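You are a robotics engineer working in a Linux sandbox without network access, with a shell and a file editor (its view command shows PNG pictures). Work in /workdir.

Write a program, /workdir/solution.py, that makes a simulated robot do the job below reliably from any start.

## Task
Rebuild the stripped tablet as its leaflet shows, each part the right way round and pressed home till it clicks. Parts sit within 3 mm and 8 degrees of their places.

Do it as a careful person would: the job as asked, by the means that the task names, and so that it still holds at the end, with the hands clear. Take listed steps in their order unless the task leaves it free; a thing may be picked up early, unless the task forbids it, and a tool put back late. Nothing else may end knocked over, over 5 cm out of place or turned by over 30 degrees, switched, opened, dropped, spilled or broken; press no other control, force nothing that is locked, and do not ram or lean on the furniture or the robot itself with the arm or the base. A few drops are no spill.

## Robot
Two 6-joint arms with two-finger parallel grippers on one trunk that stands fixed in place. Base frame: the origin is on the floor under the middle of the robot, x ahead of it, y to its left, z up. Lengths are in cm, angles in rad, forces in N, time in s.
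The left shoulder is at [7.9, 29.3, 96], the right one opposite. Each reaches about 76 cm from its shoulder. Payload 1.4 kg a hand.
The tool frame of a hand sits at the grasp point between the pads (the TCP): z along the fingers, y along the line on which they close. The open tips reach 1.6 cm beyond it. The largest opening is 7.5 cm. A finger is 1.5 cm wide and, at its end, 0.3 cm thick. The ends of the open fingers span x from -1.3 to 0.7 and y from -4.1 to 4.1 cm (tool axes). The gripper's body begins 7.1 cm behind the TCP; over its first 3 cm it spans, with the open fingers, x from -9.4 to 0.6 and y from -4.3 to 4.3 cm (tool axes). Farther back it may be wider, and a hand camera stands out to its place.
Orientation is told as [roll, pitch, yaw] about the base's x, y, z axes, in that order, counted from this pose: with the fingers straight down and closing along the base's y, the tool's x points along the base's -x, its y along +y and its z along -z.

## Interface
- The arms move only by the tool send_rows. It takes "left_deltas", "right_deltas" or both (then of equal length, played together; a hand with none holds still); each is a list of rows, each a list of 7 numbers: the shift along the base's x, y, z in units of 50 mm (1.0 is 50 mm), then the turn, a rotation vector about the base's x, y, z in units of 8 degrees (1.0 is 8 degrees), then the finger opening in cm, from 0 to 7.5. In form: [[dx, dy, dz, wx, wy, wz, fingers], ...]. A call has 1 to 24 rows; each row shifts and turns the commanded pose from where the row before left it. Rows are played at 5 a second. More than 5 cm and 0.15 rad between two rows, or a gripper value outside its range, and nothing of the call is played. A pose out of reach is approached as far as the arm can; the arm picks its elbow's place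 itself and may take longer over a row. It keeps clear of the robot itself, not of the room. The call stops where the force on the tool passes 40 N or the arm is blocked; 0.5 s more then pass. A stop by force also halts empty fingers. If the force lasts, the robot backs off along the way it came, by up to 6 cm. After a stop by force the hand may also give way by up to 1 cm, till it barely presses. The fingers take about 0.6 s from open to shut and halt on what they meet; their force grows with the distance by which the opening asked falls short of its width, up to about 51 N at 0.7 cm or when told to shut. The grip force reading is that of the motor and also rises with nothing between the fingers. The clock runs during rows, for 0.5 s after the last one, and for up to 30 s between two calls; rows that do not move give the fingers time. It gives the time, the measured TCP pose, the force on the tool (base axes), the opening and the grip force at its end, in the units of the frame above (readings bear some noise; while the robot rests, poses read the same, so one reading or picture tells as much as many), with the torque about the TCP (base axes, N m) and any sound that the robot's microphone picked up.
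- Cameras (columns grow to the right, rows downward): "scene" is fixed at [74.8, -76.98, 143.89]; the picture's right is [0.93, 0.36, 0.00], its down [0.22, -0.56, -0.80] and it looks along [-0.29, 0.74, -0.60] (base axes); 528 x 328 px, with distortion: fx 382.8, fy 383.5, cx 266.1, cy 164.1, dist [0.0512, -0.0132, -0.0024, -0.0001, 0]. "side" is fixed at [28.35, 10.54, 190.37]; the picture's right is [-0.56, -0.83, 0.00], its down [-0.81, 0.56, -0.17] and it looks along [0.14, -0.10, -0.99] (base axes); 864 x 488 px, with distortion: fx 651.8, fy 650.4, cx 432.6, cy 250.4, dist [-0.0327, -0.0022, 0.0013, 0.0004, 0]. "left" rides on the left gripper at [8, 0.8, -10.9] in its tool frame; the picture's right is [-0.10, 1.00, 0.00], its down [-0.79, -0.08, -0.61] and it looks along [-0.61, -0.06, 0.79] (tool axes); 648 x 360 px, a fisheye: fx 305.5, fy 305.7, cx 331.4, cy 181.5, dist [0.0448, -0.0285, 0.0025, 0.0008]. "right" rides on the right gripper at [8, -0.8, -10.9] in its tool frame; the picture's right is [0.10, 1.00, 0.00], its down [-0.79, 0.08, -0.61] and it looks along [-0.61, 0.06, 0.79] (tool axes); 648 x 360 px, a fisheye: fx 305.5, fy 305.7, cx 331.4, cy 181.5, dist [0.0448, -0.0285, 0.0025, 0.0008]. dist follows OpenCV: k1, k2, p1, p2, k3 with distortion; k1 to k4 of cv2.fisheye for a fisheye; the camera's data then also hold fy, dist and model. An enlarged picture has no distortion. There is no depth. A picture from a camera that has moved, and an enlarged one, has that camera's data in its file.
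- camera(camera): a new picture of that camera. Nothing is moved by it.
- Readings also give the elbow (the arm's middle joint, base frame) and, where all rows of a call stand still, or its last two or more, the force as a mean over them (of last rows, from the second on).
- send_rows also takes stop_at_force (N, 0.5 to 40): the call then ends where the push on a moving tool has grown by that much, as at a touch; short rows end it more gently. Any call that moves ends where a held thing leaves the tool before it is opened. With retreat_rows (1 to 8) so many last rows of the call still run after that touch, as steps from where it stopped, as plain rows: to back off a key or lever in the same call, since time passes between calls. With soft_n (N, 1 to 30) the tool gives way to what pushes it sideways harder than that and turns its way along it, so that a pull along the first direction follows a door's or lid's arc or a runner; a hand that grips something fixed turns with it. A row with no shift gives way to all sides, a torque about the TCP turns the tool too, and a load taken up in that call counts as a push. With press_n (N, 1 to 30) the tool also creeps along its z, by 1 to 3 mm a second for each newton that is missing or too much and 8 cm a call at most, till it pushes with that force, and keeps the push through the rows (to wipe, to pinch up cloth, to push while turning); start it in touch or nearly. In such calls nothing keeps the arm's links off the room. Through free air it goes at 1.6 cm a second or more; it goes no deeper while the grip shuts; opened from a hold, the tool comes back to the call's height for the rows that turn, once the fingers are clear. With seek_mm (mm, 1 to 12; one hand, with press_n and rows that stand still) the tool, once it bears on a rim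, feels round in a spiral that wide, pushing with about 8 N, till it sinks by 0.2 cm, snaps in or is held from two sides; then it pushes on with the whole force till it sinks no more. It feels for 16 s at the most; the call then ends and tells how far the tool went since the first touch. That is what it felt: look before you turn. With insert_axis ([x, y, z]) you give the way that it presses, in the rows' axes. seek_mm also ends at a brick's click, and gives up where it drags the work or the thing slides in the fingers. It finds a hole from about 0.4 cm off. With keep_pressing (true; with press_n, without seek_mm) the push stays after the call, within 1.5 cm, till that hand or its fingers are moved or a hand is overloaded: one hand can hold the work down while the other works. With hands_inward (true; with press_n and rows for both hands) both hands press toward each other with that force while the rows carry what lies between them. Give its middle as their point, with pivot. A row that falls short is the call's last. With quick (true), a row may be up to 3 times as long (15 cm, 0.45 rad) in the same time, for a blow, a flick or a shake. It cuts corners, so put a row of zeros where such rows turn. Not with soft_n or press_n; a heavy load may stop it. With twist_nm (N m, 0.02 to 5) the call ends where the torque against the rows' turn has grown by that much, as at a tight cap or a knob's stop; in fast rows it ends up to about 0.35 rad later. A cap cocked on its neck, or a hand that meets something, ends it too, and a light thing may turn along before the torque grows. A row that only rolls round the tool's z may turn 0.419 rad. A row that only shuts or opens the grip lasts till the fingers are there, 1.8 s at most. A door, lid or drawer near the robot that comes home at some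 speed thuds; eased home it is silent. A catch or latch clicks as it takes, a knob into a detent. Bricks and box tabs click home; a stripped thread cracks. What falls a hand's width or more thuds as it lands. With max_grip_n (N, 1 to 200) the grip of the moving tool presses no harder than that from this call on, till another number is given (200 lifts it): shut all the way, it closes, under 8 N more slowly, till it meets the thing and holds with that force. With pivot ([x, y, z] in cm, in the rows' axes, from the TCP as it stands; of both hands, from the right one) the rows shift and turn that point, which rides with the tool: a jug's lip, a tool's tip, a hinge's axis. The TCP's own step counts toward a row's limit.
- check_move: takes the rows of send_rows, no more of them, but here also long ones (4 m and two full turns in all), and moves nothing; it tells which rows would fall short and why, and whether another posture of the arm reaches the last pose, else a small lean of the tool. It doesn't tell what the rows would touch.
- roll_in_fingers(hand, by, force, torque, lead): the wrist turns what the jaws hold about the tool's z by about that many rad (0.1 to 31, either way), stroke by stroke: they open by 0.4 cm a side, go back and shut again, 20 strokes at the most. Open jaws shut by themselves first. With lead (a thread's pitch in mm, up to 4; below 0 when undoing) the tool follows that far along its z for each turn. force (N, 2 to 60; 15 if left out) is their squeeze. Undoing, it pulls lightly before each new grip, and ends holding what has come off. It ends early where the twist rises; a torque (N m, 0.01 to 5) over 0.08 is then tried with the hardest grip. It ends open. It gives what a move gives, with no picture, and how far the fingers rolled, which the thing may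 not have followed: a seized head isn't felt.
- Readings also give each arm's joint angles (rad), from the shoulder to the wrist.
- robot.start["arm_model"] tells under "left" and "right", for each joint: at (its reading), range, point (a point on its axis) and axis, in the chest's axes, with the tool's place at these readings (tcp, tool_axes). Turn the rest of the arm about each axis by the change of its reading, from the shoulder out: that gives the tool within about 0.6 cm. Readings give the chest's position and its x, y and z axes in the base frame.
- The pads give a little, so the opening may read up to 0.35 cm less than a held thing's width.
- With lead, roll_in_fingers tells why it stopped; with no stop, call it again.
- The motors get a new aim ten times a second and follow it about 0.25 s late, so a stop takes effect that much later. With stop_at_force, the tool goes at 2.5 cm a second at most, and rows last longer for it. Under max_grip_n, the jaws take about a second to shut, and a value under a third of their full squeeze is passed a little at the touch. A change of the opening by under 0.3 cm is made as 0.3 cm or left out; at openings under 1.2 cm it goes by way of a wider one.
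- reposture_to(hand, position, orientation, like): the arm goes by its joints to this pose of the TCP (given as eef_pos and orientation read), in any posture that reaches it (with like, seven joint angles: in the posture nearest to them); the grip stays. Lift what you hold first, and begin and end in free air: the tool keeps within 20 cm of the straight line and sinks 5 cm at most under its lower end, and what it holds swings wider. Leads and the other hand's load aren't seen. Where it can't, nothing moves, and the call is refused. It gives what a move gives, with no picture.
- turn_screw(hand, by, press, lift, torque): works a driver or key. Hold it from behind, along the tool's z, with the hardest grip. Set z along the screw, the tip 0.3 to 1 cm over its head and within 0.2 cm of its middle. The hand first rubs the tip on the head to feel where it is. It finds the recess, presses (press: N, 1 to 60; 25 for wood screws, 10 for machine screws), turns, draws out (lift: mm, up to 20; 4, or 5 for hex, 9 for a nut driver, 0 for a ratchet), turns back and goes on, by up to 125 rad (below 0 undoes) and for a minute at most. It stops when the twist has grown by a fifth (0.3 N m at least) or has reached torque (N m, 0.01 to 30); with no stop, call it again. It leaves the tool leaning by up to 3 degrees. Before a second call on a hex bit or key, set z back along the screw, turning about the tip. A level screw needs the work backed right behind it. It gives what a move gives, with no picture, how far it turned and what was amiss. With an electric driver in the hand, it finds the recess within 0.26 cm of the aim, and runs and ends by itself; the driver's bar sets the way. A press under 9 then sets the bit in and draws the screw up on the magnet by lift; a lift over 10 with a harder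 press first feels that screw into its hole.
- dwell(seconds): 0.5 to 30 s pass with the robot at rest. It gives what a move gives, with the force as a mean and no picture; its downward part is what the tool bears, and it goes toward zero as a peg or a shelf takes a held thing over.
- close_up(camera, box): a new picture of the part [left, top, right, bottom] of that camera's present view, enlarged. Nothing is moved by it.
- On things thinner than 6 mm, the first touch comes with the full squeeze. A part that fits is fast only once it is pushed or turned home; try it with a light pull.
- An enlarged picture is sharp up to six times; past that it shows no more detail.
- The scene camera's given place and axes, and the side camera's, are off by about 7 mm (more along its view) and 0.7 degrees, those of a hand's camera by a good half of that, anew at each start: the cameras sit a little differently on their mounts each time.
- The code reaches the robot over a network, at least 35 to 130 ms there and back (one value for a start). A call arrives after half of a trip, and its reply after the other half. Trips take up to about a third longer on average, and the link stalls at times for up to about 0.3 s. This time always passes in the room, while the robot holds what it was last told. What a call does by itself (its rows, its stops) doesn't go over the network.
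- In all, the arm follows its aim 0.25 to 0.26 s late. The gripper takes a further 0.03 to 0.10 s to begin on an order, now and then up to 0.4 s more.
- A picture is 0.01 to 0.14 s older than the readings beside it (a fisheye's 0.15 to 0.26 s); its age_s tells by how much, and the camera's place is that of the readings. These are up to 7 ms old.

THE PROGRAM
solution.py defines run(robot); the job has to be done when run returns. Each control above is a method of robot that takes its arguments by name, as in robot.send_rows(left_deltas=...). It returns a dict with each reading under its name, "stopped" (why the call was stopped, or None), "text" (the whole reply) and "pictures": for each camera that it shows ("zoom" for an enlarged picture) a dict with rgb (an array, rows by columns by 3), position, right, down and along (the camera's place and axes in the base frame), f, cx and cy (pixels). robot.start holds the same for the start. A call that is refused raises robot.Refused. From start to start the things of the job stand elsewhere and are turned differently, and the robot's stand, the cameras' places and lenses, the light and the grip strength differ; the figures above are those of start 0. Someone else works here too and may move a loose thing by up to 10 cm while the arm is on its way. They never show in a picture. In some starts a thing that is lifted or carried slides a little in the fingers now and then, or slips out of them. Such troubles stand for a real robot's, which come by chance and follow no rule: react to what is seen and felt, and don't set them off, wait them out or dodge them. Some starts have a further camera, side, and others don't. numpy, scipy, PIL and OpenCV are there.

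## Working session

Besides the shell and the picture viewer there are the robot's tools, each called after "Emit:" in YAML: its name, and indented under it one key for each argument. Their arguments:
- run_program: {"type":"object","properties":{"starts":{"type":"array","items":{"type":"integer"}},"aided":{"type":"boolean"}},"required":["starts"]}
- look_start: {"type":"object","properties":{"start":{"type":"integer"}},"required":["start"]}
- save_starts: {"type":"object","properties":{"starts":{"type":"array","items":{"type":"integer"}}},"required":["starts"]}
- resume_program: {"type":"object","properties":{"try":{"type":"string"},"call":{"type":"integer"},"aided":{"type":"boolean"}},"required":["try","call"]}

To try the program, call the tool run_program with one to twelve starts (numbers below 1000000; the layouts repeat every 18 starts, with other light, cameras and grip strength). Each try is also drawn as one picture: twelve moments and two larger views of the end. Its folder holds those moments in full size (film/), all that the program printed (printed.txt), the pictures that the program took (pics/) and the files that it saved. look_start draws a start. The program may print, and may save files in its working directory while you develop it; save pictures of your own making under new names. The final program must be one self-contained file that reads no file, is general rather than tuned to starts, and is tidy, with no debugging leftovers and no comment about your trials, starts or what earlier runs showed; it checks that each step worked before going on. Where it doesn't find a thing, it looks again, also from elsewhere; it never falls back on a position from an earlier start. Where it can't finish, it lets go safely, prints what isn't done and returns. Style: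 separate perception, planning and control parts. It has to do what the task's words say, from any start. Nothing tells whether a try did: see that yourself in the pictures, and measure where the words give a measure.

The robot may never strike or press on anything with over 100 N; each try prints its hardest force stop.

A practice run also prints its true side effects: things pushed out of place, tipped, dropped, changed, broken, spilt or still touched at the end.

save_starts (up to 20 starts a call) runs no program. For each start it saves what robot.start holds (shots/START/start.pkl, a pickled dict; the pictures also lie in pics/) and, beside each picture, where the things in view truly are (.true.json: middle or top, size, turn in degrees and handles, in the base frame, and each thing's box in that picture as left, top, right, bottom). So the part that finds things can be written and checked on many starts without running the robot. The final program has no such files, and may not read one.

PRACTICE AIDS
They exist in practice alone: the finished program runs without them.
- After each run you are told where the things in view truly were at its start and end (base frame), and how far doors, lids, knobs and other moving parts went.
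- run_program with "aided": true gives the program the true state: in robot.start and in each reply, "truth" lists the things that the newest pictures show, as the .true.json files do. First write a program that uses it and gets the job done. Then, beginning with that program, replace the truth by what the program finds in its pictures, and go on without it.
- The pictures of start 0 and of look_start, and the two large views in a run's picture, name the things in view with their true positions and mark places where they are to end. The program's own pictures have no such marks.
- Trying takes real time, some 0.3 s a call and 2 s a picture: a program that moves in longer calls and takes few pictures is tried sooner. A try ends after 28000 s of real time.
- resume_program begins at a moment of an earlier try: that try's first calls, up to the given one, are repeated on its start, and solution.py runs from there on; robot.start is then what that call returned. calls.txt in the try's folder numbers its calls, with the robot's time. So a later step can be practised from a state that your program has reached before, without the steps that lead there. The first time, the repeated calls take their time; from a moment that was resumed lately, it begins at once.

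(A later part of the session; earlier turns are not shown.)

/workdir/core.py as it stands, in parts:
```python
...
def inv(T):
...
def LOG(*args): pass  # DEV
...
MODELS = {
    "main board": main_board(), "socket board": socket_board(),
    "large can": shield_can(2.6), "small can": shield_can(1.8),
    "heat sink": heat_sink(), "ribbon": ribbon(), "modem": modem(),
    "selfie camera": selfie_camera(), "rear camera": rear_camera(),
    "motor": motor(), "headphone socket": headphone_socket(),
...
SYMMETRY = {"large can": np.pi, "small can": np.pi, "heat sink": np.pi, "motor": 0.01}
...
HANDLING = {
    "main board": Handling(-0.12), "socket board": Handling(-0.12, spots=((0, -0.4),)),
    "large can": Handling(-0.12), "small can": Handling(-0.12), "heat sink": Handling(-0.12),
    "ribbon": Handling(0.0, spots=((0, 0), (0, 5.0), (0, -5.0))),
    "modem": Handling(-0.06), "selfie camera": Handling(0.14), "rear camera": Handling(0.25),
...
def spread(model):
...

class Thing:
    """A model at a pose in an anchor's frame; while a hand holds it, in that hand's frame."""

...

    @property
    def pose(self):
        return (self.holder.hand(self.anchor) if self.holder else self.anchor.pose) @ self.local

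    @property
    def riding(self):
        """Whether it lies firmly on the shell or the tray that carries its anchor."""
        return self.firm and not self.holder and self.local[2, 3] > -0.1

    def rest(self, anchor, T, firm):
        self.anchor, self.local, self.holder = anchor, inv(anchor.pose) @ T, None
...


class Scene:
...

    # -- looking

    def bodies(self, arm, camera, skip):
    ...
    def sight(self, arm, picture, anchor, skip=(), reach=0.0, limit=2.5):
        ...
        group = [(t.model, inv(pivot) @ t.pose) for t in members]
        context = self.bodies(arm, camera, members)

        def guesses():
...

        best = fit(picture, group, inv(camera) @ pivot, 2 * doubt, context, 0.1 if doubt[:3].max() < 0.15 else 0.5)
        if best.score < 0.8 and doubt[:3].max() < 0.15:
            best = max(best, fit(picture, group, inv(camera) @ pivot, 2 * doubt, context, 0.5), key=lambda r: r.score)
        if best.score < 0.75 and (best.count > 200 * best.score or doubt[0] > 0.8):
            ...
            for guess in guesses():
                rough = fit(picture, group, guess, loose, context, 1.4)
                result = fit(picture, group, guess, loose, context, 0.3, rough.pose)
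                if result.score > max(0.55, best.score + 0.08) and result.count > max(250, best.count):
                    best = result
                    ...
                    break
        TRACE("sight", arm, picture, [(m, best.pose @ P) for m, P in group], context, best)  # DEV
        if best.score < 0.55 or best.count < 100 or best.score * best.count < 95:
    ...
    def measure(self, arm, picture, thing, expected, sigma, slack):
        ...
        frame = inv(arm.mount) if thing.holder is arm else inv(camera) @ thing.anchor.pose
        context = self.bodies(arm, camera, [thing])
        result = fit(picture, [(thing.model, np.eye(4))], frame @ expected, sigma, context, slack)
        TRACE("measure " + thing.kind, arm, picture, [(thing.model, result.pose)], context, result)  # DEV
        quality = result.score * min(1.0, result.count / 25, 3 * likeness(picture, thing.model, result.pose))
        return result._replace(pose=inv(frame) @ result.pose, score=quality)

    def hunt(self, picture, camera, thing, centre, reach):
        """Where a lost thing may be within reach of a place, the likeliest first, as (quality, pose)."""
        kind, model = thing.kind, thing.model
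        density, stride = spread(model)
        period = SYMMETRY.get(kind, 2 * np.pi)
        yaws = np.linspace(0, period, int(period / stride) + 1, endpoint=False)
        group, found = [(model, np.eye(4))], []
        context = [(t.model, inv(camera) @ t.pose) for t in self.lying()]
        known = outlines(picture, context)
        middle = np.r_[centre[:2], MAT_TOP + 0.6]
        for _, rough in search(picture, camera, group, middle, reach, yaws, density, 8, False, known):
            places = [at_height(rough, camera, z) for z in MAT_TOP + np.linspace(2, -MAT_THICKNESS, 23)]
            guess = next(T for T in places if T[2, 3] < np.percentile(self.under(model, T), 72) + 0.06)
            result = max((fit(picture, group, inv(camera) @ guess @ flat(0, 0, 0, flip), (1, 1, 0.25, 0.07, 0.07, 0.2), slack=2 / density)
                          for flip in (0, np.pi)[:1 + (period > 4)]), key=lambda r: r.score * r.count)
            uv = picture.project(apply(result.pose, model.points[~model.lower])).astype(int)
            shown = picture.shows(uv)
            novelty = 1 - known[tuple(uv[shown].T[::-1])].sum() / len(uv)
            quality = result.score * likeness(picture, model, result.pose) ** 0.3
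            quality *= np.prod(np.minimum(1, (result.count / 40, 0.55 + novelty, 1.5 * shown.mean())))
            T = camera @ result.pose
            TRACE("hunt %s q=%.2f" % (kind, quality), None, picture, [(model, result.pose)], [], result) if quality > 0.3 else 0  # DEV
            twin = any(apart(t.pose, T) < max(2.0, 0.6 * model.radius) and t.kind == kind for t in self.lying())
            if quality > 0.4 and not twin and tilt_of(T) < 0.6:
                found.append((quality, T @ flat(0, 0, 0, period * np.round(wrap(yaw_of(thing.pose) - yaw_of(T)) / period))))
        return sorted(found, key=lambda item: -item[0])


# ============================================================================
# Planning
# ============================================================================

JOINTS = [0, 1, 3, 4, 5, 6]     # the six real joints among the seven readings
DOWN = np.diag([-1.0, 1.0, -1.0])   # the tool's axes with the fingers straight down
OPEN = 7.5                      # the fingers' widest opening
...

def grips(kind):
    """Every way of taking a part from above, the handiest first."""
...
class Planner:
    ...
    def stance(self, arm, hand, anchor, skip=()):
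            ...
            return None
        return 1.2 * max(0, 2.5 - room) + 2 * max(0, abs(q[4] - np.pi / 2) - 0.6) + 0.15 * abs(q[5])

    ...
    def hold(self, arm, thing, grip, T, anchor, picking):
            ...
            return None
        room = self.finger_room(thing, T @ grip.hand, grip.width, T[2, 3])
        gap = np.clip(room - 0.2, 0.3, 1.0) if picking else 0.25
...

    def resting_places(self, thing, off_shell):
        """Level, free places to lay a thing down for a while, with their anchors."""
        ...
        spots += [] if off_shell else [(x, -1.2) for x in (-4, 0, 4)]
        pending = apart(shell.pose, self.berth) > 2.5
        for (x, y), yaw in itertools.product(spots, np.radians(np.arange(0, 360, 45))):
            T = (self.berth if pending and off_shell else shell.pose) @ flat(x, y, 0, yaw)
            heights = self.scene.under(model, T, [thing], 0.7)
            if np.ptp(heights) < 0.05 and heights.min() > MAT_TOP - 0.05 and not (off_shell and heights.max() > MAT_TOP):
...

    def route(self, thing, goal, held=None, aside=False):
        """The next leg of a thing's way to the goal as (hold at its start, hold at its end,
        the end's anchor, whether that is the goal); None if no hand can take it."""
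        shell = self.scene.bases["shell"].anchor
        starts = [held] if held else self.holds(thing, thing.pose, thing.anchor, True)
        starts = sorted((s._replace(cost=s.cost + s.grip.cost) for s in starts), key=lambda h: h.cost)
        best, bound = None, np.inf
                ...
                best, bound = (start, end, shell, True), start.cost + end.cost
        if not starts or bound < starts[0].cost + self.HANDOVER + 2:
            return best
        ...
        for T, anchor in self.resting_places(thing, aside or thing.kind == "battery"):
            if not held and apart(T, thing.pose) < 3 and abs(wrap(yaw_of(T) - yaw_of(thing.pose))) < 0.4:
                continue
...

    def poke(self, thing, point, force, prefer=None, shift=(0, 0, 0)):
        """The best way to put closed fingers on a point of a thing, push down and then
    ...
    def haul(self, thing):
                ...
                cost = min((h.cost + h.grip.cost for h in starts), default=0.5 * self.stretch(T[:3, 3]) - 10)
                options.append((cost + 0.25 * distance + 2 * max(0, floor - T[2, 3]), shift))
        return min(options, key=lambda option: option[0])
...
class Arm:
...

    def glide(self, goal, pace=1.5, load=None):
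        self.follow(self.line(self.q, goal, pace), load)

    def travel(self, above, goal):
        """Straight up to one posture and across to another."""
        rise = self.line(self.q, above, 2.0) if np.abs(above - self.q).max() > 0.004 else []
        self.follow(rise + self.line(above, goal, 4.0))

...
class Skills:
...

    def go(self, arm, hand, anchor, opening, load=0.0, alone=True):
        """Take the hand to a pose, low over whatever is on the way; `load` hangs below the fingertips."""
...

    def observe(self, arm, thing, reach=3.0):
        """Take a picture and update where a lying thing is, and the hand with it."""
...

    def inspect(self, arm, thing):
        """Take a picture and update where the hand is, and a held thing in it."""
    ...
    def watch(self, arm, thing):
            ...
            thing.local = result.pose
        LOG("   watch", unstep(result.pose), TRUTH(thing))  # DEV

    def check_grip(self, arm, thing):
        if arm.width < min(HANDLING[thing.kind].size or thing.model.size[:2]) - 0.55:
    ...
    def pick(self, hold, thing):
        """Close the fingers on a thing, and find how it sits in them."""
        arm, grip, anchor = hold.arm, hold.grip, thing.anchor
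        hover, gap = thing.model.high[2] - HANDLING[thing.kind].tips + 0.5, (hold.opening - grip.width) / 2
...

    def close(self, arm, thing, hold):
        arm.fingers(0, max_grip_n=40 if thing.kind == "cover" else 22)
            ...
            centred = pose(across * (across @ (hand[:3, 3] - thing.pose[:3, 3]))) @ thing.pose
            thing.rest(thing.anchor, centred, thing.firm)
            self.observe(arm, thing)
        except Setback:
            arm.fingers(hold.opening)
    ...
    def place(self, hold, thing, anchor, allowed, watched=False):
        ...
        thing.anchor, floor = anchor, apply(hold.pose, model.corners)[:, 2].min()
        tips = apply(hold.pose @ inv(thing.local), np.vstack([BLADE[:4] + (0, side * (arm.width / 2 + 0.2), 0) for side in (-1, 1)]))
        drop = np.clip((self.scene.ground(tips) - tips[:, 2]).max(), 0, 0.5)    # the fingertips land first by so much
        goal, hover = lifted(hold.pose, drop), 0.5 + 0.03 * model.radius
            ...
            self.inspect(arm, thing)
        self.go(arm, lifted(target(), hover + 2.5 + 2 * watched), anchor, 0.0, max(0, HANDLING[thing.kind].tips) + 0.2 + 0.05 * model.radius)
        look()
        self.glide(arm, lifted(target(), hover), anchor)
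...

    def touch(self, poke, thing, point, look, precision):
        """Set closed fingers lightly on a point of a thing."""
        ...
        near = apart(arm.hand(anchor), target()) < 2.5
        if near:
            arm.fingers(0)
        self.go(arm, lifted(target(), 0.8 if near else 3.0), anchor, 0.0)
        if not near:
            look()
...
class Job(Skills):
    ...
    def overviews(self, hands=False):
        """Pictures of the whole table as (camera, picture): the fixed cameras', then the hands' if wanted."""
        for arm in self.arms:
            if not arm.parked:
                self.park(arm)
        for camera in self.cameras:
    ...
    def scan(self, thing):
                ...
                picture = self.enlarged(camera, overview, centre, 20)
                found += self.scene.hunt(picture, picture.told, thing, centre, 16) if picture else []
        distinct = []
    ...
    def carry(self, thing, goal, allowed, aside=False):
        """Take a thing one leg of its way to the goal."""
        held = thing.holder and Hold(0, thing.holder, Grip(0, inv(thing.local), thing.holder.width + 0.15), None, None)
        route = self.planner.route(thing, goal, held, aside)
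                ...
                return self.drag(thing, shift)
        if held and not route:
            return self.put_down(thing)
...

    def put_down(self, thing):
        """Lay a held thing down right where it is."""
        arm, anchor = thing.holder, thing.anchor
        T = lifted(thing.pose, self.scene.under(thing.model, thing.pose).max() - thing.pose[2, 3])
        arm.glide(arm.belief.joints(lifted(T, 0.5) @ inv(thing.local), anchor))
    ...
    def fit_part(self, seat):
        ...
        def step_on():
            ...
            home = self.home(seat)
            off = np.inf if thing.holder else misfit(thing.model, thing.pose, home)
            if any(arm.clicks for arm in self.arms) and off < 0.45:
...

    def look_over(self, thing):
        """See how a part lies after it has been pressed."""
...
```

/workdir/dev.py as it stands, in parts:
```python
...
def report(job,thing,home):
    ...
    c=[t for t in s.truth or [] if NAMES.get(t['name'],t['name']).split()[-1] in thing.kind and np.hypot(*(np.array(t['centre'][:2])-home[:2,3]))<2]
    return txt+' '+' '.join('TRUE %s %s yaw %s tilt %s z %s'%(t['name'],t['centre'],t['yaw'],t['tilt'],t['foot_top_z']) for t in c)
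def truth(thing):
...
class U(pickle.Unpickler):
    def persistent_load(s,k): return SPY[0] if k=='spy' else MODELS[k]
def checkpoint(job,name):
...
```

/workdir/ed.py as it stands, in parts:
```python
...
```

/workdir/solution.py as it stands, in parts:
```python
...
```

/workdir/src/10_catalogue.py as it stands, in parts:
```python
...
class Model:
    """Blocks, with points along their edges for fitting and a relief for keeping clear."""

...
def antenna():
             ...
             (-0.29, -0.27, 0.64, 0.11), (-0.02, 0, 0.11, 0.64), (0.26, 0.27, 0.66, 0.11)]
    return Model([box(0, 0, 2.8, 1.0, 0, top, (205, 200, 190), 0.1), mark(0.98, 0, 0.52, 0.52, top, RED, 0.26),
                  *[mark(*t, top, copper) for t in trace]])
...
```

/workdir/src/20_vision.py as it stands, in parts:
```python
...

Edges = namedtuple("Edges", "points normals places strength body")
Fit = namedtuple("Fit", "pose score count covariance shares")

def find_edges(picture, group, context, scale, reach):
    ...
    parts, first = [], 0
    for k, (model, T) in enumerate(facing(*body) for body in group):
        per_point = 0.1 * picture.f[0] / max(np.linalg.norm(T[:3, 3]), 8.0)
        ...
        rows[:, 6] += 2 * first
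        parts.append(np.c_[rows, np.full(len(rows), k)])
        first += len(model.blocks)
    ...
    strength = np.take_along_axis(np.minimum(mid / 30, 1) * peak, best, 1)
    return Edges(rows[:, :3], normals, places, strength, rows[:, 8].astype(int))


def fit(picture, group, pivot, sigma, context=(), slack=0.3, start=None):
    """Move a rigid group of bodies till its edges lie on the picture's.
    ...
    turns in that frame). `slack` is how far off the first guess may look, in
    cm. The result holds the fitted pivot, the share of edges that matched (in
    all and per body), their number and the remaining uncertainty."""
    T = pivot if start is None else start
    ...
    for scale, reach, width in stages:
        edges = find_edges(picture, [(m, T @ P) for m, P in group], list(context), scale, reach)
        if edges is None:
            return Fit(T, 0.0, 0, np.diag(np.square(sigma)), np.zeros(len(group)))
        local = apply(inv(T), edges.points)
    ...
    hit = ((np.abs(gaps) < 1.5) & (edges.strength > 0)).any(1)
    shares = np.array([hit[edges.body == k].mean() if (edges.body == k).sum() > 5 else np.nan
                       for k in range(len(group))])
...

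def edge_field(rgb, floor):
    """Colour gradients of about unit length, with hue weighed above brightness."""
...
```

View /workdir/v/a.png

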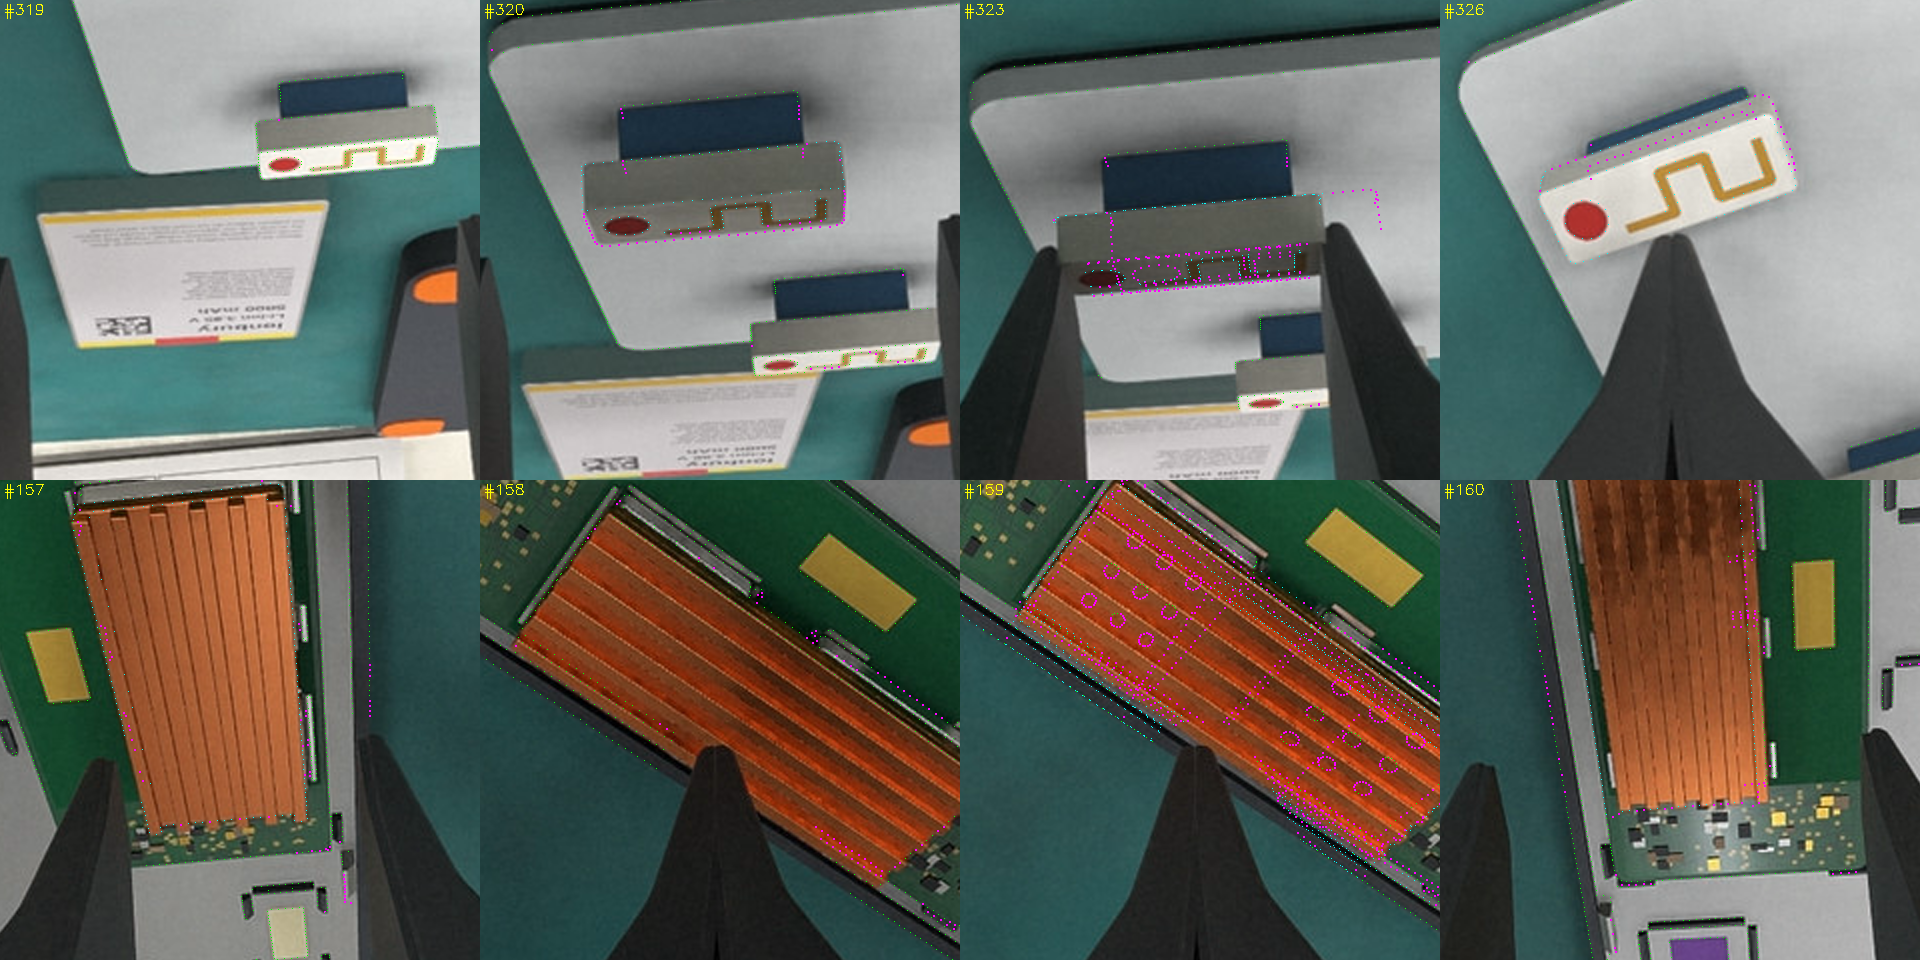

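```bash
cd /workdir && cat > e17.py <<'E'
from ed import *
sub('10','(205, 200, 190), 0.1), mark(0.98','(205, 200, 190), 0.1, True), mark(0.98')
sub('10','"""Blocks, with points along their edges for fitting and a relief for keeping clear."""',
 '"""Blocks, with points along their edges for fitting, and a skin and a relief for keeping clear."""')
# ---- fit: riders
sub('20','def fit(picture, group, pivot, sigma, context=(), slack=0.3, start=None):','def fit(picture, group, pivot, sigma, context=(), slack=0.3, start=None, riders=()):')
sub('20','''cm. The result holds the fitted pivot, the share of edges that matched (in
    all and per body), their number and the remaining uncertainty."""''','''cm. `context` stays put and `riders` move along; both may hide edges. The
    result holds the fitted pivot, the share of edges that matched, their number
    and the remaining uncertainty."""''')
sub('20','[(m, T @ P) for m, P in group], list(context), scale, reach)','[(m, T @ P) for m, P in group],\n                           [*context, *((m, T @ P) for m, P in riders)], scale, reach)')
sub('20','np.diag(np.square(sigma)), np.zeros(len(group)))','np.diag(np.square(sigma)))')
between('20','    shares = np.array(','def edge_field','    return Fit(T, hit.mean(), int(hit.sum()), np.linalg.inv(information))\n\n\n')
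sub('20','"pose score count covariance shares"','"pose score count covariance"')
sub('20','"points normals places strength body"','"points normals places strength"')
sub('20','strength, rows[:, 8].astype(int))','strength)')
sub('20','for k, (model, T) in enumerate(facing(*body) for body in group):','for model, T in (facing(*body) for body in group):')
sub('20','parts.append(np.c_[rows, np.full(len(rows), k)])','parts.append(rows)')
# ---- scene
sub('25','''class Thing:''','''def attitudes(kind):
    """The ways, other than upright, in which a fallen part may come to lie, as turns about its middle."""
    model, turns = MODELS[kind], [(0, np.pi, 0)]
    for angle in np.arange(0, SYMMETRY.get(kind, 2 * np.pi) - 0.001, np.pi / 2):
        axis = np.array([np.cos(angle), np.sin(angle), 0])
        if np.abs(axis[1::-1]) @ model.size[:2] < 3.3:
            turns += [axis * np.radians(degrees) for degrees in (45, 90, 140)]
    return [pose(rot=turn(spin)) @ pose(-model.middle) for spin in turns]


class Thing:''')
sub('25','''    def rest(self, anchor, T, firm):''','''    @property
    def toppled(self):
        return tilt_of(self.pose) > 0.6

    @property
    def top(self):
        return apply(self.pose, self.model.skin)[:, 2].max()

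    def rest(self, anchor, T, firm):''')
sub('25','''    # -- looking
''','''    def ceiling(self, points, margin):
        """The top of the tallest thing that comes within a margin of each point, as seen from above."""
        heights = np.full(len(points), MAT_TOP)
        for thing in self.lying():
            frame = inv(levelled(thing.pose))
            outline, local = apply(frame @ thing.pose, thing.model.skin)[:, :2], apply(frame, points)[:, :2]
            near = ((local > outline.min(0) - margin) & (local < outline.max(0) + margin)).all(1)
            heights[near] = np.maximum(heights[near], thing.top)
        return heights

    def clearance(self, thing, T):
        """How high over the ground a thing would be at a pose. What only touches its flanks doesn't count."""
        points = apply(T, thing.model.skin)
        inward = (apply(T, thing.model.middle) - points) * (1, 1, 0)
        drawn = points + inward * np.minimum(1, 0.2 / (np.linalg.norm(inward, axis=1, keepdims=True) + 1e-9))
        return (points[:, 2] - self.ground(drawn, [thing])).min()

    def settle(self, thing, T, camera, span):
        """A pose moved along a camera's line of sight, by up to `span` in height, till the thing touches the ground."""
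        rises = np.arange(-span, span, 0.1)
        gaps = np.array([self.clearance(thing, at_height(T, camera, T[2, 3] + rise)) for rise in rises])
        best = np.argmin(np.maximum(np.abs(gaps), 0.05) + 0.03 * np.abs(rises))
        return at_height(T, camera, T[2, 3] + rises[best] - np.clip(gaps[best], -0.1, 0.1))

    def balanced(self, thing, T):
        """Whether the ground bears a level thing on all sides of its middle."""
        reach = 0.12 * thing.model.size[:2]
        under = self.ground(apply(T, np.c_[rounded(0, 0, *2 * reach), np.zeros(4)]), [thing])
        return under.min() > T[2, 3] - 0.04

    # -- looking
''')
sub('25','''        context = self.bodies(arm, camera, members)
''','''        held = [t for t in self.things if t.holder is arm]
        context = [(t.model, inv(arm.mount) @ t.local) for t in held]
        riders = [(m, inv(pivot) @ camera @ T) for m, T in self.bodies(arm, camera, members + held)]

        def match(guess, sigma, slack, start=None):
            return fit(picture, group, guess, sigma, context, slack, start, riders)
''')
sub('25','fit(picture, group, inv(camera) @ pivot, 2 * doubt, context, 0.1 if','match(inv(camera) @ pivot, 2 * doubt, 0.1 if')
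sub('25','fit(picture, group, inv(camera) @ pivot, 2 * doubt, context, 0.5)','match(inv(camera) @ pivot, 2 * doubt, 0.5)')
sub('25','''                rough = fit(picture, group, guess, loose, context, 1.4)
                result = fit(picture, group, guess, loose, context, 0.3, rough.pose)
''','''                result = match(guess, loose, 0.3, match(guess, loose, 1.4).pose)
''')
sub('25','[(m, best.pose @ P) for m, P in group], context, best)','[(m, best.pose @ P) for m, P in group], context + [(m, best.pose @ P) for m, P in riders], best)')
between('25','        context = self.bodies(arm, camera, [thing])',None,'''        context = self.bodies(arm, camera, [thing])
        pivot = expected if thing.holder else levelled(expected)
        result = fit(picture, [(thing.model, inv(pivot) @ expected)], frame @ pivot, sigma, context, slack)
        T = result.pose @ inv(pivot) @ expected
        TRACE("measure " + thing.kind, arm, picture, [(thing.model, T)], context, result)  # DEV
        quality = result.score * min(1.0, result.count / 25, 4 * likeness(picture, thing.model, T))
        return result._replace(pose=inv(frame) @ T, score=quality)

    def track(self, arm, picture, thing, grounded):
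        """Fit a lying thing near where it was. `grounded` tells that the picture also shows where
        the ground is. Returns the fit's quality, its pose in the anchor's frame and whether it is firm."""
        def attempt(local, firm, height, tilt, reaches=((0.35, 0.1), (1.2, 0.3))):
            best = None
            for slack, spin in reaches:
                result = self.measure(arm, picture, thing, local, (slack, slack, height, tilt, tilt, spin), slack)
                best = result if best is None or result.score > best.score else best
                if best.score > 0.7:
                    break
            return best.score, levelled(best.pose, local[2, 3]) if firm else best.pose, firm

        if grounded and thing.firm:
            return attempt(thing.local, True, 0.03, 0.006)
        score, local, _ = attempt(thing.local, False, 0.3, 0.06)
        if not grounded or thing.kind == "cover":
            return score, local, thing.firm
        frame, camera = thing.anchor.pose, arm.camera(thing.anchor)
        resting = inv(frame) @ self.settle(thing, frame @ local, camera, 0.8)
        options = [(0, (score, local, False)), (0.06, attempt(resting, False, 0.05, 0.06, [(0.2, 0.1)]))]
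        if tilt_of(local) < 0.3:
            T = self.settle(thing, frame @ levelled(local), camera, 0.8)
            if self.balanced(thing, T):
                options.append((0.1, attempt(inv(frame) @ T, True, 0.03, 0.006, [(0.3, 0.1)])))
        return max(options, key=lambda option: option[0] + option[1][0])[1]

    def hunt(self, picture, camera, thing, centre, reach, toppled=True):
        """Where a lost thing may be within reach of a place, the likeliest first, as (quality, pose).
        If it doesn't show upright, it is looked for in the ways in which it may have toppled."""
        model, period = thing.model, SYMMETRY.get(thing.kind, 2 * np.pi)
        density, stride = spread(model)
        known = outlines(picture, [(t.model, inv(camera) @ t.pose) for t in self.lying()])

        def roughs(attitude, period, count):
            yaws = np.linspace(0, period, int(period / stride) + 1, endpoint=False)
            middle = np.r_[centre[:2], MAT_TOP + 0.8]
            return [(score, T @ attitude) for score, T in
                    search(picture, camera, [(model, attitude)], middle, reach, yaws, density, count, False, known)]

        def judge(rough, tilt, flips):
            guess = inv(camera) @ self.settle(thing, rough, camera, 1.6)
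            about = pose(apply(guess, model.middle), camera[:3, :3].T)
            fits = [(fit(picture, [(model, P)], about, (1, 1, 0.2, tilt, tilt, 0.2), slack=2 / density), P)
                    for P in (inv(about) @ guess @ flat(0, 0, 0, flip) for flip in flips)]
            result, P = max(fits, key=lambda item: item[0].score * item[0].count)
            seen = result.pose @ P
            uv = picture.project(apply(seen, model.points[~model.lower])).astype(int)
            shown = picture.shows(uv)
            novelty = 1 - known[tuple(uv[shown].T[::-1])].sum() / len(uv)
            quality = result.score * likeness(picture, model, seen) ** 0.3
            quality *= np.prod(np.minimum(1, (result.count / 40, 0.55 + novelty, 1.5 * shown.mean())))
            TRACE("hunt %s q=%.2f" % (thing.kind, quality), None, picture, [(model, seen)], [], result) if quality > 0.3 else 0  # DEV
            T = camera @ seen
            if any(apart(t.pose, T) < max(1.2, 0.6 * model.radius) and t.kind == thing.kind for t in self.lying()):
                quality = 0.0
            return quality, result.count, T @ flat(0, 0, 0, period * np.round(yaw_of(inv(T) @ thing.pose) / period))

        flips = (0, np.pi)[:1 + (period > 4)]
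        found = [judge(T, 0.07, flips) for _, T in roughs(pose(-model.middle), period, 8)]
        if toppled and thing.kind != "cover" and all(quality < 0.8 for quality, _, _ in found):
            others = [item for attitude in attitudes(thing.kind) for item in roughs(attitude, 2 * np.pi, 3)]
            found += [judge(T, 0.2, flips) for _, T in sorted(others, key=lambda item: -item[0])[:16]]
        found.sort(key=lambda item: -item[0] * item[1] ** 0.2)
        return [(quality, T) for quality, _, T in found if quality > 0.4]
''')
# ---- planner
sub('35','return 1.2 * max(0, 2.5 - room) + 2','return 1.2 * max(0, 2.5 - room) + 4 * max(0, 1.5 - room) + 2')
sub('35','starts[0].cost + self.HANDOVER + 2:','starts[0].cost + self.HANDOVER:')
sub('35','room = self.finger_room(thing, T @ grip.hand, grip.width, T[2, 3])',
 'floor = T[2, 3] if tilt_of(T) < 0.6 else apply(T, thing.model.skin)[:, 2].min()\n        room = self.finger_room(thing, T @ grip.hand, grip.width, floor + 0.1 * (picking and not thing.firm))')
sub('35','''                options.append((cost + 0.25 * distance + 2 * max(0, floor - T[2, 3]), shift))''',
'''                fall = max(0, apply(thing.pose, model.skin)[:, 2].min() - T[2, 3])
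                options.append((cost + 0.25 * distance + (2 if model.radius > 4 else 15) * fall, shift))''')
sub('35','''    def poke(self, thing''','''    def rescues(self, thing):
        """Every hold on a toppled part that closes along one of its level edges."""
        T, model, holds = thing.pose, thing.model, []
        if thing.kind == "motor":
            T = T @ flat(0, 0, 0, np.arctan2(T[2, 1], T[2, 0]))
        floor = apply(T, model.skin)[:, 2].min()
        for k, side, degrees, arm in itertools.product((0, 1), (-1, 1), range(-40, 39, 13), self.arms):
            across, along = side * T[:3, k], T[:3, 1 - k]
            if abs(across[2]) > 0.55 or model.size[k] > OPEN - 1:
                continue
            down = unit(np.cross(across, np.cross(across, (0, 0, 1))))
            R = np.c_[np.cross(across, down), across, down] @ turn((0, -np.radians(degrees), 0))
            tip = np.average(BLADE[:4], 0, np.exp(-BLADE[:4] @ R[2] / 0.1))
            for offset in (0, -1, 1)[:3 if model.size[1 - k] > 2.5 else 1]:
                spot = apply(T, model.middle) + along * offset * min(2.5, model.size[1 - k] / 2 - 0.6)
                spot[2] = max(spot[2] - 0.35, floor + 0.5 * abs(across[2]) * model.size[k])
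                grip = Grip(4 * abs(across[2]) + (degrees / 45) ** 2, inv(thing.pose) @ pose(spot - R @ tip, R), model.size[k])
                holds.append(self.hold(arm, thing, grip, thing.pose, thing.anchor, True))
        return [hold._replace(cost=hold.cost + hold.grip.cost) for hold in holds if hold]

    def releases(self, thing, start):
        """The leans at which a held part, if let go, falls the right way up or at least onto its
        side, as (cost, lean, the hand's height over the ground)."""
        model, part = thing.model, inv(start.grip.hand)
        across = np.argmax(np.abs(start.grip.hand[:2, 1]))
        tipping = np.arctan2(model.size[2], model.size[1 - across])     # on its side, it stands a lean of this much
        for pitch in np.radians(np.arange(-66, 79, 6)):
            R = pose(rot=leaning(0, pitch))
            lowest = apply(R @ part, model.skin)[:, 2].min()
            height = max(-lowest, 0.1 - apply(R, BLADE)[:, 2].min(), 1.2 - apply(R, BULK)[:, 2].min())
            tilt, fall = tilt_of(R @ part), height + lowest
            if tilt < np.pi / 2 - tipping - 0.25:
                yield 1.5 * tilt + 2 * fall, pitch, height
            elif abs(tilt - np.pi / 2) < tipping - 0.1 and tilt_of(thing.pose) > 2.2:
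                yield 7 + 8 * fall, pitch, height

    def righting(self, thing):
        """How to turn a toppled part back, as (hold on it, the hand's pose to let it go at, anchor); None if there is no way."""
        plans = sorted(((start.cost + cost, start, pitch, height) for start in self.rescues(thing)
                        for cost, pitch, height in self.releases(thing, start)), key=lambda plan: plan[0])
        places = [(T, anchor) for T, anchor in self.resting_places(thing, True, 2.0)]
        places = list({tuple(T[:2, 3].round()): (T, anchor) for T, anchor in places}.values())
        best, bound = None, np.inf
        for cost, start, pitch, height in plans[:40]:
            for (T, anchor), yaw in itertools.product(places, np.radians(np.arange(0, 360, 30))):
                hand = pose(T[:3, 3] + (0, 0, height), leaning(yaw, pitch))
                total = cost + 0.03 * apart(T, thing.pose) + 0.1 * max(0, self.stretch(T[:3, 3]) - 40)
                stance = self.stance(start.arm, hand, anchor, [thing]) if total < bound - 0.3 else None
                if stance is not None and total + stance < bound:
                    best, bound = (start, hand, anchor), total + stance
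        return best

    def poke(self, thing''')
sub('35','def resting_places(self, thing, off_shell):','def resting_places(self, thing, off_shell, margin=0.7):')
sub('35','heights = self.scene.under(model, T, [thing], 0.7)','heights = self.scene.under(model, T, [thing], margin)')
sub('35','(self.berth if pending and off_shell else shell.pose) @ flat(x, y, 0, yaw)','(self.berth if pending and off_shell else shell.pose) @ flat(x, y, 0, yaw)')
sub('35','pending = apart(shell.pose, self.berth) > 2.5','pending = apart(shell.pose, self.berth) > 2.5 and not any(t.fixed for t in self.scene.things)')
# ---- arm
sub('40','def travel(self, above, goal):','def travel(self, above, goal, pace=4.0):')
sub('40','self.line(above, goal, 4.0))','self.line(above, goal, pace))')
# ---- skills
between('50','    def go(self','    def glide(self','''    def load(self, arm):
        return next((thing for thing in self.scene.things if thing.holder is arm), None)

    def cruising_height(self, arm, here, hand, anchor):
        """How high the fingertips must be for the hand and its load to pass over all between two poses."""
        load = self.load(arm)
        body = [BULK, *(BLADE + (0, side * (max(arm.width, arm.opening) / 2 + 0.5), 0) for side in (-1, 1))]
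        body = np.vstack(body + ([apply(load.local, load.model.skin[::3])] if load else []))
        start, end = (arm.belief.joints(lifted(T, 3), anchor) for T in (here, hand))
        height = MAT_TOP + 1.0
        for q in np.linspace(start, end, int(np.abs(end - start).max() / 0.06 + apart(here, hand) / 3) + 2):
            T = arm.belief.hand(q, anchor)
            points = apply(T, body)
            height = max(height, T[2, 3] + (self.scene.ceiling(points, 2.2) - points[:, 2]).max())
        return height + (1.3 + 0.06 * load.model.radius if load else 2.5)

    def surface(self, arm, anchor):
        """Raise the fingertips over whatever lies between them."""
        tips = arm.hand(anchor)[None, :3, 3]
        depth = self.scene.ceiling(tips, 0.5)[0] + 0.3 - tips[0, 2]
        if depth > 0:
            arm.sink(-depth - 0.4)

    def go(self, arm, hand, anchor, opening, alone=True):
        """Take the hand to a pose, low over whatever is on the way."""
        if alone and not self.other(arm).parked:
            self.park(self.other(arm))
        arm.synchronise()
        if abs(opening - arm.opening) > 0.3:
            self.surface(arm, anchor)
        arm.opening = opening
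        here, arm.parked = arm.hand(anchor), False
        if apart(here, hand) > 2.5 or np.linalg.norm(rotvec(inv(here) @ hand)) > 0.3:
            height = self.cruising_height(arm, here, hand, anchor)
            ends = [lifted(T, max(0, height - T[2, 3])) for T in (here, hand)]
            arm.travel(*(arm.belief.joints(T, anchor) for T in ends), 2.8 if self.load(arm) else 4.0)
            if hand[2, 3] > height - 0.3:
                return
        elif hand[2, 3] > here[2, 3] + 1:
            return arm.travel(*(arm.belief.joints(T, anchor) for T in (lifted(here, hand[2, 3] - here[2, 3]), hand)))
        self.glide(arm, hand, anchor)

''')
between('50','    def observe(self','    def inspect(self','''    def observe(self, arm, thing, reach=3.0, sure=False):
        """Take a picture and update where a lying thing is, and the hand with it. Returns how well it showed.
        One that doesn't show is looked for, unless it is sure to be where it was."""
        picture = arm.picture()
        grounded = self.scene.sight(arm, picture, thing.anchor, [thing], reach)
        score, local, firm = self.scene.track(arm, picture, thing, grounded)
        if score < 0.6 and not sure:
            thing.lost = True
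            found = self.scene.hunt(picture, arm.camera(thing.anchor), thing, thing.pose[:3, 3], 4.0, score < 0.45)
            if found and found[0][0] > max(0.55, score + 0.1):
                thing.rest(thing.anchor, found[0][1], False)
                score, local, firm = self.scene.track(arm, picture, thing, grounded)
            if score < 0.45:
                raise Setback(f"the {thing.kind} is not where it was")
        if score > 0.45:
            thing.local, thing.firm, thing.lost = local, firm, False
        return score

''')
between('50','        arm, grip, anchor = hold.arm, hold.grip, thing.anchor','    def close(self','''        arm, grip, anchor, model = hold.arm, hold.grip, thing.anchor, thing.model
        planned = hold.pose @ grip.hand
        hover, gap = thing.top - apply(planned, BLADE[:4])[:, 2].min() + 0.5, (hold.opening - grip.width) / 2
        middle = np.array([-FINGER_END / 2, 0, 0])

        def target():
            swing = turn((0, 0, yaw_of(thing.pose @ inv(hold.pose))))
            return pose(apply(thing.pose @ inv(hold.pose), planned[:3, 3]), swing @ planned[:3, :3])

        def look(reach=3.0):
            self.observe(arm, thing, reach)
            if misfit(model, thing.pose, hold.pose) > 2.0 or tilt_of(thing.pose @ inv(hold.pose)) > 0.22:
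                raise Setback(f"the {thing.kind} has moved")

        self.go(arm, lifted(target(), hover + 3), anchor, hold.opening)
        look(11.0)
        self.glide(arm, lifted(target(), hover), anchor)
        tilt, along = min(0.06, 0.15 / grip.width), 0.12 if thing.kind == "motor" else 0.2
        self.servo(arm, anchor, look, target, middle, Tolerance(along, min(0.2, 0.4 * gap), 0.3, tilt, 0.04), hover)
        excess, tips = arm.hand(anchor)[2, 3] - target()[2, 3], fingertips(target(), hold.opening)
        if (self.scene.ground(tips, [thing]) - tips[:, 2]).max() > -0.08:
            arm.sink(excess + 0.35, True)     # a thin part on flat ground is taken with the tips on that ground
        else:
            arm.sink(excess)
            self.servo(arm, anchor, look, lambda: lifted(target(), -0.09), middle,
                       Tolerance(1.6 * along, 0.25, 0.2, 2 * tilt, 0.08), tries=5)
        self.close(arm, thing, hold)
        arm.sink(-0.9)
        self.check_grip(arm, thing)

''')
sub('50','''            thing.rest(thing.anchor, centred, thing.firm)
            self.observe(arm, thing)
''','''            thing.rest(thing.anchor, centred, thing.firm)
            self.observe(arm, thing, sure=True)
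''')
sub('50','''        tips = apply(hold.pose @ inv(thing.local), np.vstack([BLADE[:4] + (0, side * (arm.width / 2 + 0.2), 0) for side in (-1, 1)]))
''','''        tips = fingertips(hold.pose @ inv(thing.local), arm.width)
''')
sub('35','''def grips(kind):''','''def fingertips(hand, opening):
    """Points along the ends of both fingers."""
    return apply(hand, np.vstack([BLADE[:4] + (0, side * (opening / 2 + 0.2), 0) for side in (-1, 1)]))


def grips(kind):''')
sub('50','''        self.go(arm, lifted(target(), hover + 2.5 + 2 * watched), anchor, 0.0, max(0, HANDLING[thing.kind].tips) + 0.2 + 0.05 * model.radius)
''','''        doubt = arm.belief.doubt(arm.belief.joints(target(), anchor), anchor)[2]
        self.go(arm, lifted(target(), hover + (4.5 if watched else min(2.5, 1.2 + 3 * doubt))), anchor, 0.0)
''')
sub('50','''        if near:
            arm.fingers(0)
''','''        if near:
            self.surface(arm, anchor)
            arm.fingers(0)
''')
sub('50','''    def touch(self, poke''','''    def turn_back(self, thing, hold, hand, anchor):
        """Take a toppled part, turn the hand to a pose low over the mat and let it go there."""
        arm = hold.arm
        self.pick(hold, thing)
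        thing.anchor = anchor
        self.go(arm, lifted(hand, 0.8), anchor, 0.0)
        arm.sink(1.0, True)
        self.check_grip(arm, thing)
        thing.rest(anchor, thing.pose, False)
        thing.lost = True
        arm.fingers(arm.width + 1.5)
        arm.sink(-2.5)

    def touch(self, poke''')
# ---- job
between('60','        held = thing.holder and Hold','        if held and not route:','''        if thing.toppled:
            return self.put_down(thing) if thing.holder else self.right(thing)
        held = thing.holder and Hold(0, thing.holder, Grip(0, inv(thing.local), thing.holder.width + 0.15), None, None)
        starts = [held] if held else self.planner.holds(thing, thing.pose, thing.anchor, True)
        effort = min((start.cost + start.grip.cost for start in starts), default=np.inf)
        if effort > 4.5:
            cost, shift = self.planner.haul(thing)
            LOG("   haul %.1f against %.1f" % (cost, effort), shift)  # DEV
            if cost + 1.5 + 3 * thing.drags < effort:
                return self.drag(thing, shift)
        route = self.planner.route(thing, goal, starts, aside)
''')
sub('35','def route(self, thing, goal, held=None, aside=False):','def route(self, thing, goal, starts, aside=False):')
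sub('35','''        """The next leg of a thing's way to the goal as (hold at its start, hold at its end,
        the end's anchor, whether that is the goal); None if no hand can take it."""''','''        """The next leg of a thing's way to the goal as (one of the holds to start with, hold at
        its end, the end's anchor, whether that is the goal); None if no hand can take it."""''')
sub('35','''        starts = [held] if held else self.holds(thing, thing.pose, thing.anchor, True)
''','')
sub('35','if not held and apart(T, thing.pose) < 3','if not thing.holder and apart(T, thing.pose) < 3')
sub('60','''    def put_down(self, thing):''','''    def right(self, thing):
        """Take one step towards setting a toppled part upright."""
        plan = self.planner.righting(thing)
        if plan is None or plan[0].cost > 9 + 4 * thing.drags:
            shift = self.planner.haul(thing)[1]
            if shift is not None:
                return self.drag(thing, shift)
        if plan is None:
            raise Setback(f"the {thing.kind} has toppled out of reach")
        LOG("   righting", plan[0].arm.side, "cost %.1f" % plan[0].cost, "tilt %.0f ->" % np.degrees(tilt_of(thing.pose)), "%.0f" % np.degrees(tilt_of(plan[1] @ inv(plan[0].grip.hand))), "hand tilt %.0f -> %.0f" % tuple(np.degrees(tilt_of(H @ pose(rot=DOWN))) for H in (thing.pose @ plan[0].grip.hand, plan[1])), "w %.1f at" % plan[0].grip.width, plan[1][:3, 3])  # DEV
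        self.turn_back(thing, *plan)

    def put_down(self, thing):''')
sub('60','T = lifted(thing.pose, self.scene.under(thing.model, thing.pose).max() - thing.pose[2, 3])','T = lifted(thing.pose, -self.scene.clearance(thing, thing.pose))')
sub('60','found += self.scene.hunt(picture, picture.told, thing, centre, 16) if picture else []','found += self.scene.hunt(picture, picture.told, thing, centre, 16, False) if picture else []')
between('60','    def look_over(self','        for arm in self.arms:\n            arm.clicks = 0\n        return thing.fixed','''    def look_over(self, thing, sure=False):
        """See how a part lies after it has been pressed. Returns how well it showed."""
        if thing.kind == "cover":
            thing.firm = False
            return self.watch(self.worker, thing)
        return self.observe(self.worker, thing, sure=sure)

    def check_seated(self, thing, seat):
        """After a click, see that the part lies in its seat; if in doubt, look again from above."""
        home = self.home(seat)
        thing.rest(self.shell, home, True)
        thing.fixed = self.look_over(thing, True) > 0.6 and misfit(thing.model, thing.pose, home) < 0.3
        if not thing.fixed and thing.kind != "cover":
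            thing.rest(self.shell, home, True)
            self.worker = self.look_at(home[:3, 3], self.shell, 19)[0]
            if self.look_over(thing) < 0.75 and misfit(thing.model, thing.pose, home) < 0.6:
                thing.rest(self.shell, home, True)
        home = self.home(seat)
        LOG("   DONE", seat.kind, REPORT(self, thing, home))  # DEV
        thing.fixed = misfit(thing.model, thing.pose, home) < 0.3
        if thing.fixed:
            thing.rest(self.shell, levelled(home @ step(0.6 * unstep(inv(home) @ thing.pose)), home[2, 3]), True)
''')
sub('50','''        LOG("   watch", unstep(result.pose), TRUTH(thing))  # DEV
''','''        LOG("   watch", unstep(result.pose), TRUTH(thing))  # DEV
        return result.score
''')
sub('60','off = np.inf if thing.holder else misfit(thing.model, thing.pose, home)','off = np.inf if thing.holder or thing.toppled else misfit(thing.model, thing.pose, home)')
E
python e17.py && python build.py && python t30.py && cat t27.py
```

```text
026_start47 319 measure antenna old 0.95 new 0.99 199 like 0.93 66 ms
026_start47 320 measure antenna old 0.67 new 0.93 185 like 0.58 56 ms
026_start47 320 measure antenna old 0.67 new 0.93 185 like 0.58 50 ms
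026_start47 323 measure antenna old 0.58 new 0.84 123 like 0.23 53 ms
026_start47 323 measure antenna old 0.22 new 0.43 67 like 0.06 49 ms
026_start40 251 measure motor old 0.97 new 0.97 73 like 0.71 51 ms
026_start40 253 measure motor old 0.64 new 0.64 18 like 0.39 49 ms
026_start40 253 measure motor old 0.00 new 0.62 18 like 0.42 44 ms
026_start53 115 measure heat sink old 0.97 new 0.96 401 like 0.99 57 ms
026_start53 120 measure heat sink old 0.92 new 0.92 396 like 0.98 56 ms
026_start53 159 measure heat sink old 0.97 new 0.97 418 like 0.98 56 ms
026_start54 159 measure heat sink old 0.56 new 0.58 166 like 0.82 60 ms
026_start54 159 measure heat sink old 0.52 new 0.54 145 like 0.82 53 ms
import dev,pickle
from dev import *
class S: pass
SPY[0]=S()
J,n,_=U(open('runs/024_start38/ck/44.pkl','rb')).load()
for p in ((68,0),(66,0),(72,-12),(75,-33),(80,0)):
    v=J.planner.vantage(np.array([*p,74.7]),J.shell,23); print(p,v and (v[0].side,v[1][:3,3]))
for p in ((62,0),(68,0),(72,-12),(75,-33),(80,0),(70,50)):
    v=J.planner.vantage(np.array([*p,74.7]),J.shell,23); c=v[1]@v[0].mount; r=np.array([*p,74.7])-c[:3,3]
    print(p,v[0].side,'dist %.0f angle %.0f'%(np.linalg.norm(r),np.degrees(np.arccos(-unit(r)[2]))))
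```

```bash
cd /workdir && cat > hk_drop.py <<'E'
# practice harness: lets each part fall once on its way, then runs the normal recovery
num=int(os.getcwd().split('start')[-1].split('/')[0]); rng=np.random.default_rng(num)
exec(open('/workdir/hk_opts.py').read())
mode=MODE.get(num,MODE.get(None)); pending=[None]
def true_of(thing):
    c=[t for t in robot.truth or [] if NAMES.get(t['name'],t['name']).split()[-1] in thing.kind and np.hypot(*(np.array(t['centre'][:2])-thing.pose[:2,3]))<12]
    return ' | '.join('%s %s yaw %s tilt %s'%(t['name'][-10:],t['centre'],t['yaw'],t['tilt']) for t in c)
class Dropper(Job):
    def find(self,thing):
        checkpoint(self,'lost '+thing.kind); r=Job.find(self,thing); log('   FIND',r,thing.kind,apply(thing.pose,thing.model.middle),'tilt %.0f'%np.degrees(tilt_of(thing.pose)),'TRUE',true_of(thing)); return r
    def place(self,hold,thing,anchor,allowed,watched=False):
        if pending[0]!=thing.kind or hold.arm is not thing.holder: return Job.place(self,hold,thing,anchor,allowed,watched)
        pending[0]=None; arm=hold.arm
        if mode=='natural':
            raw=Arm.play_rows
            def cut(self_,rows,**k):
                if len(rows)<7 or self_ is not arm: return raw(self_,rows,**k)
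                Arm.play_rows=raw; n=int(rng.uniform(.1,.9)*len(rows))
                raw(self_,rows[:n]+[r[:6]+[min(7.5,float(arm.width)+1.5)] for r in rows[n:n+3]]); arm.opening=0.
                log('   TESTDROP',thing.kind,'from',thing.pose[:3,3]); return 'test drop'
            Arm.play_rows=cut
            try: return Job.place(self,hold,thing,anchor,allowed,watched)
            finally: Arm.play_rows=raw
        for _ in range(300):
            s=rng.uniform(0,1); p=(1-s)*thing.pose[:3,3]+s*hold.pose[:3,3]+np.r_[rng.normal(0,2,2),0]
            p[2]=MAT_TOP+rng.uniform(5,7)+thing.model.radius*.5
            H=pose(p,leaning(rng.uniform(-2,2),np.radians(rng.choice([-55,-40,62,70]))))
            if self.planner.stance(arm,H,thing.anchor,[thing]) is not None and apply(H,BULK)[:,2].min()>MAT_TOP+1.5: break
        self.go(arm,H,thing.anchor,0.)
        log('   TESTDROP',thing.kind,'from',thing.pose[:3,3],'tilt %.0f'%np.degrees(tilt_of(thing.pose)))
        arm.fingers(arm.width+1.5); arm.fingers(0); raise Setback('test drop')
    def fit_part(self,seat):
        pending[0]=seat.kind if seat.kind!='cover' else None
        if not Job.fit_part(self,seat): log('   FAILED',seat.kind,self.trouble)
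        return True
import __main__,sys
sys.modules['dev'].Dropper=Dropper; Dropper.__module__='dev'
job.__class__=Dropper
job.run()
E
cat > hk_opts.py <<'E'
MODE={None:'natural',61:'topple'}
E
python - <<'E'
s=open('/workdir/dev.py').read()
s=s.replace("    def persistent_load(s,k)","    def find_class(s,m,n): return Job if n=='Dropper' else super().find_class(m,n)\n    def persistent_load(s,k)")
open('/workdir/dev.py','w').write(s)
E
python build.py dev "only=[1,6,7,9,11],hook='hk_drop.py'"
```

```text
(no output)
```

Emit:
run_program:
  starts: [61]
  aided: true

```text
start 61: the program ran to its end; ended at 1613 s after 931 calls; force stops 0; side effects: none; picture: runs/027_start61/film.png
truly, at the start (base frame, cm): tablet main board middle [47.2, -3.1, 75.6], turned -84.0 degrees; tablet socket board middle [48.3, -12.8, 75.7], turned -84.0 degrees; large shield can middle [40.3, -0.4, 75.5], turned -84.0 degrees; small shield can middle [40.9, -5.5, 75.5], turned -84.0 degrees; copper heat sink middle [41.7, -12.2, 75.5], turned -84.0 degrees; tablet ribbon middle [59.1, -16.3, 75.6], turned -84.0 degrees; rear camera middle [28.3, 50.2, 75.8], turned -69.0 degrees; selfie camera middle [29.9, 46.2, 75.7], turned -69.0 degrees; modem middle [42.4, -19.1, 75.6], turned -84.0 degrees; headphone socket middle [31.4, 42.2, 75.7], turned -69.0 degrees; vibration motor middle [48.9, -18.7, 75.6], turned -84.0 degrees; antenna middle [33.3, 37.3, 75.7], turned -69.0 degrees; antenna middle [38.1, 40.8, 75.7], turned -69.0 degrees; tablet speaker middle [34.3, 50.5, 75.8], turned -69.0 degrees; tablet speaker middle [36.2, 45.9, 75.8], turned -69.0 degrees; tablet battery middle [61.0, 10.9, 74.5], turned 147.0 degrees
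truly, at the end (base frame, cm): tablet main board middle [47.2, -3.5, 75.6], turned -82.0 degrees; tablet socket board middle [37.0, 18.0, 74.8], turned -89.0 degrees; large shield can middle [40.2, -0.2, 75.5], turned -85.0 degrees; small shield can middle [40.8, -5.5, 75.5], turned -84.0 degrees; copper heat sink middle [41.5, -12.2, 75.5], turned -84.0 degrees; tablet ribbon middle [59.0, -16.3, 75.6], turned -84.0 degrees; rear camera middle [28.3, 50.2, 75.8], turned -69.0 degrees; selfie camera middle [44.0, 35.4, 74.5], turned -93.0 degrees; modem middle [26.3, -44.0, 74.4], turned 61.0 degrees; headphone socket middle [31.4, 42.2, 75.7], turned -69.0 degrees; vibration motor middle [41.3, -1.9, 74.9], turned -56.0 degrees; antenna middle [50.2, 10.6, 74.8], turned -90.0 degrees; antenna middle [38.1, 40.8, 75.7], turned -69.0 degrees; tablet speaker middle [33.7, 50.3, 75.8], turned -67.0 degrees; tablet speaker middle [36.2, 45.9, 75.8], turned -69.0 degrees; tablet battery middle [61.0, 10.9, 74.5], turned 147.0 degrees
Done: every part has clicked home.
calls 931 pics 254 clock 1613 real 1685 cpu 477
```

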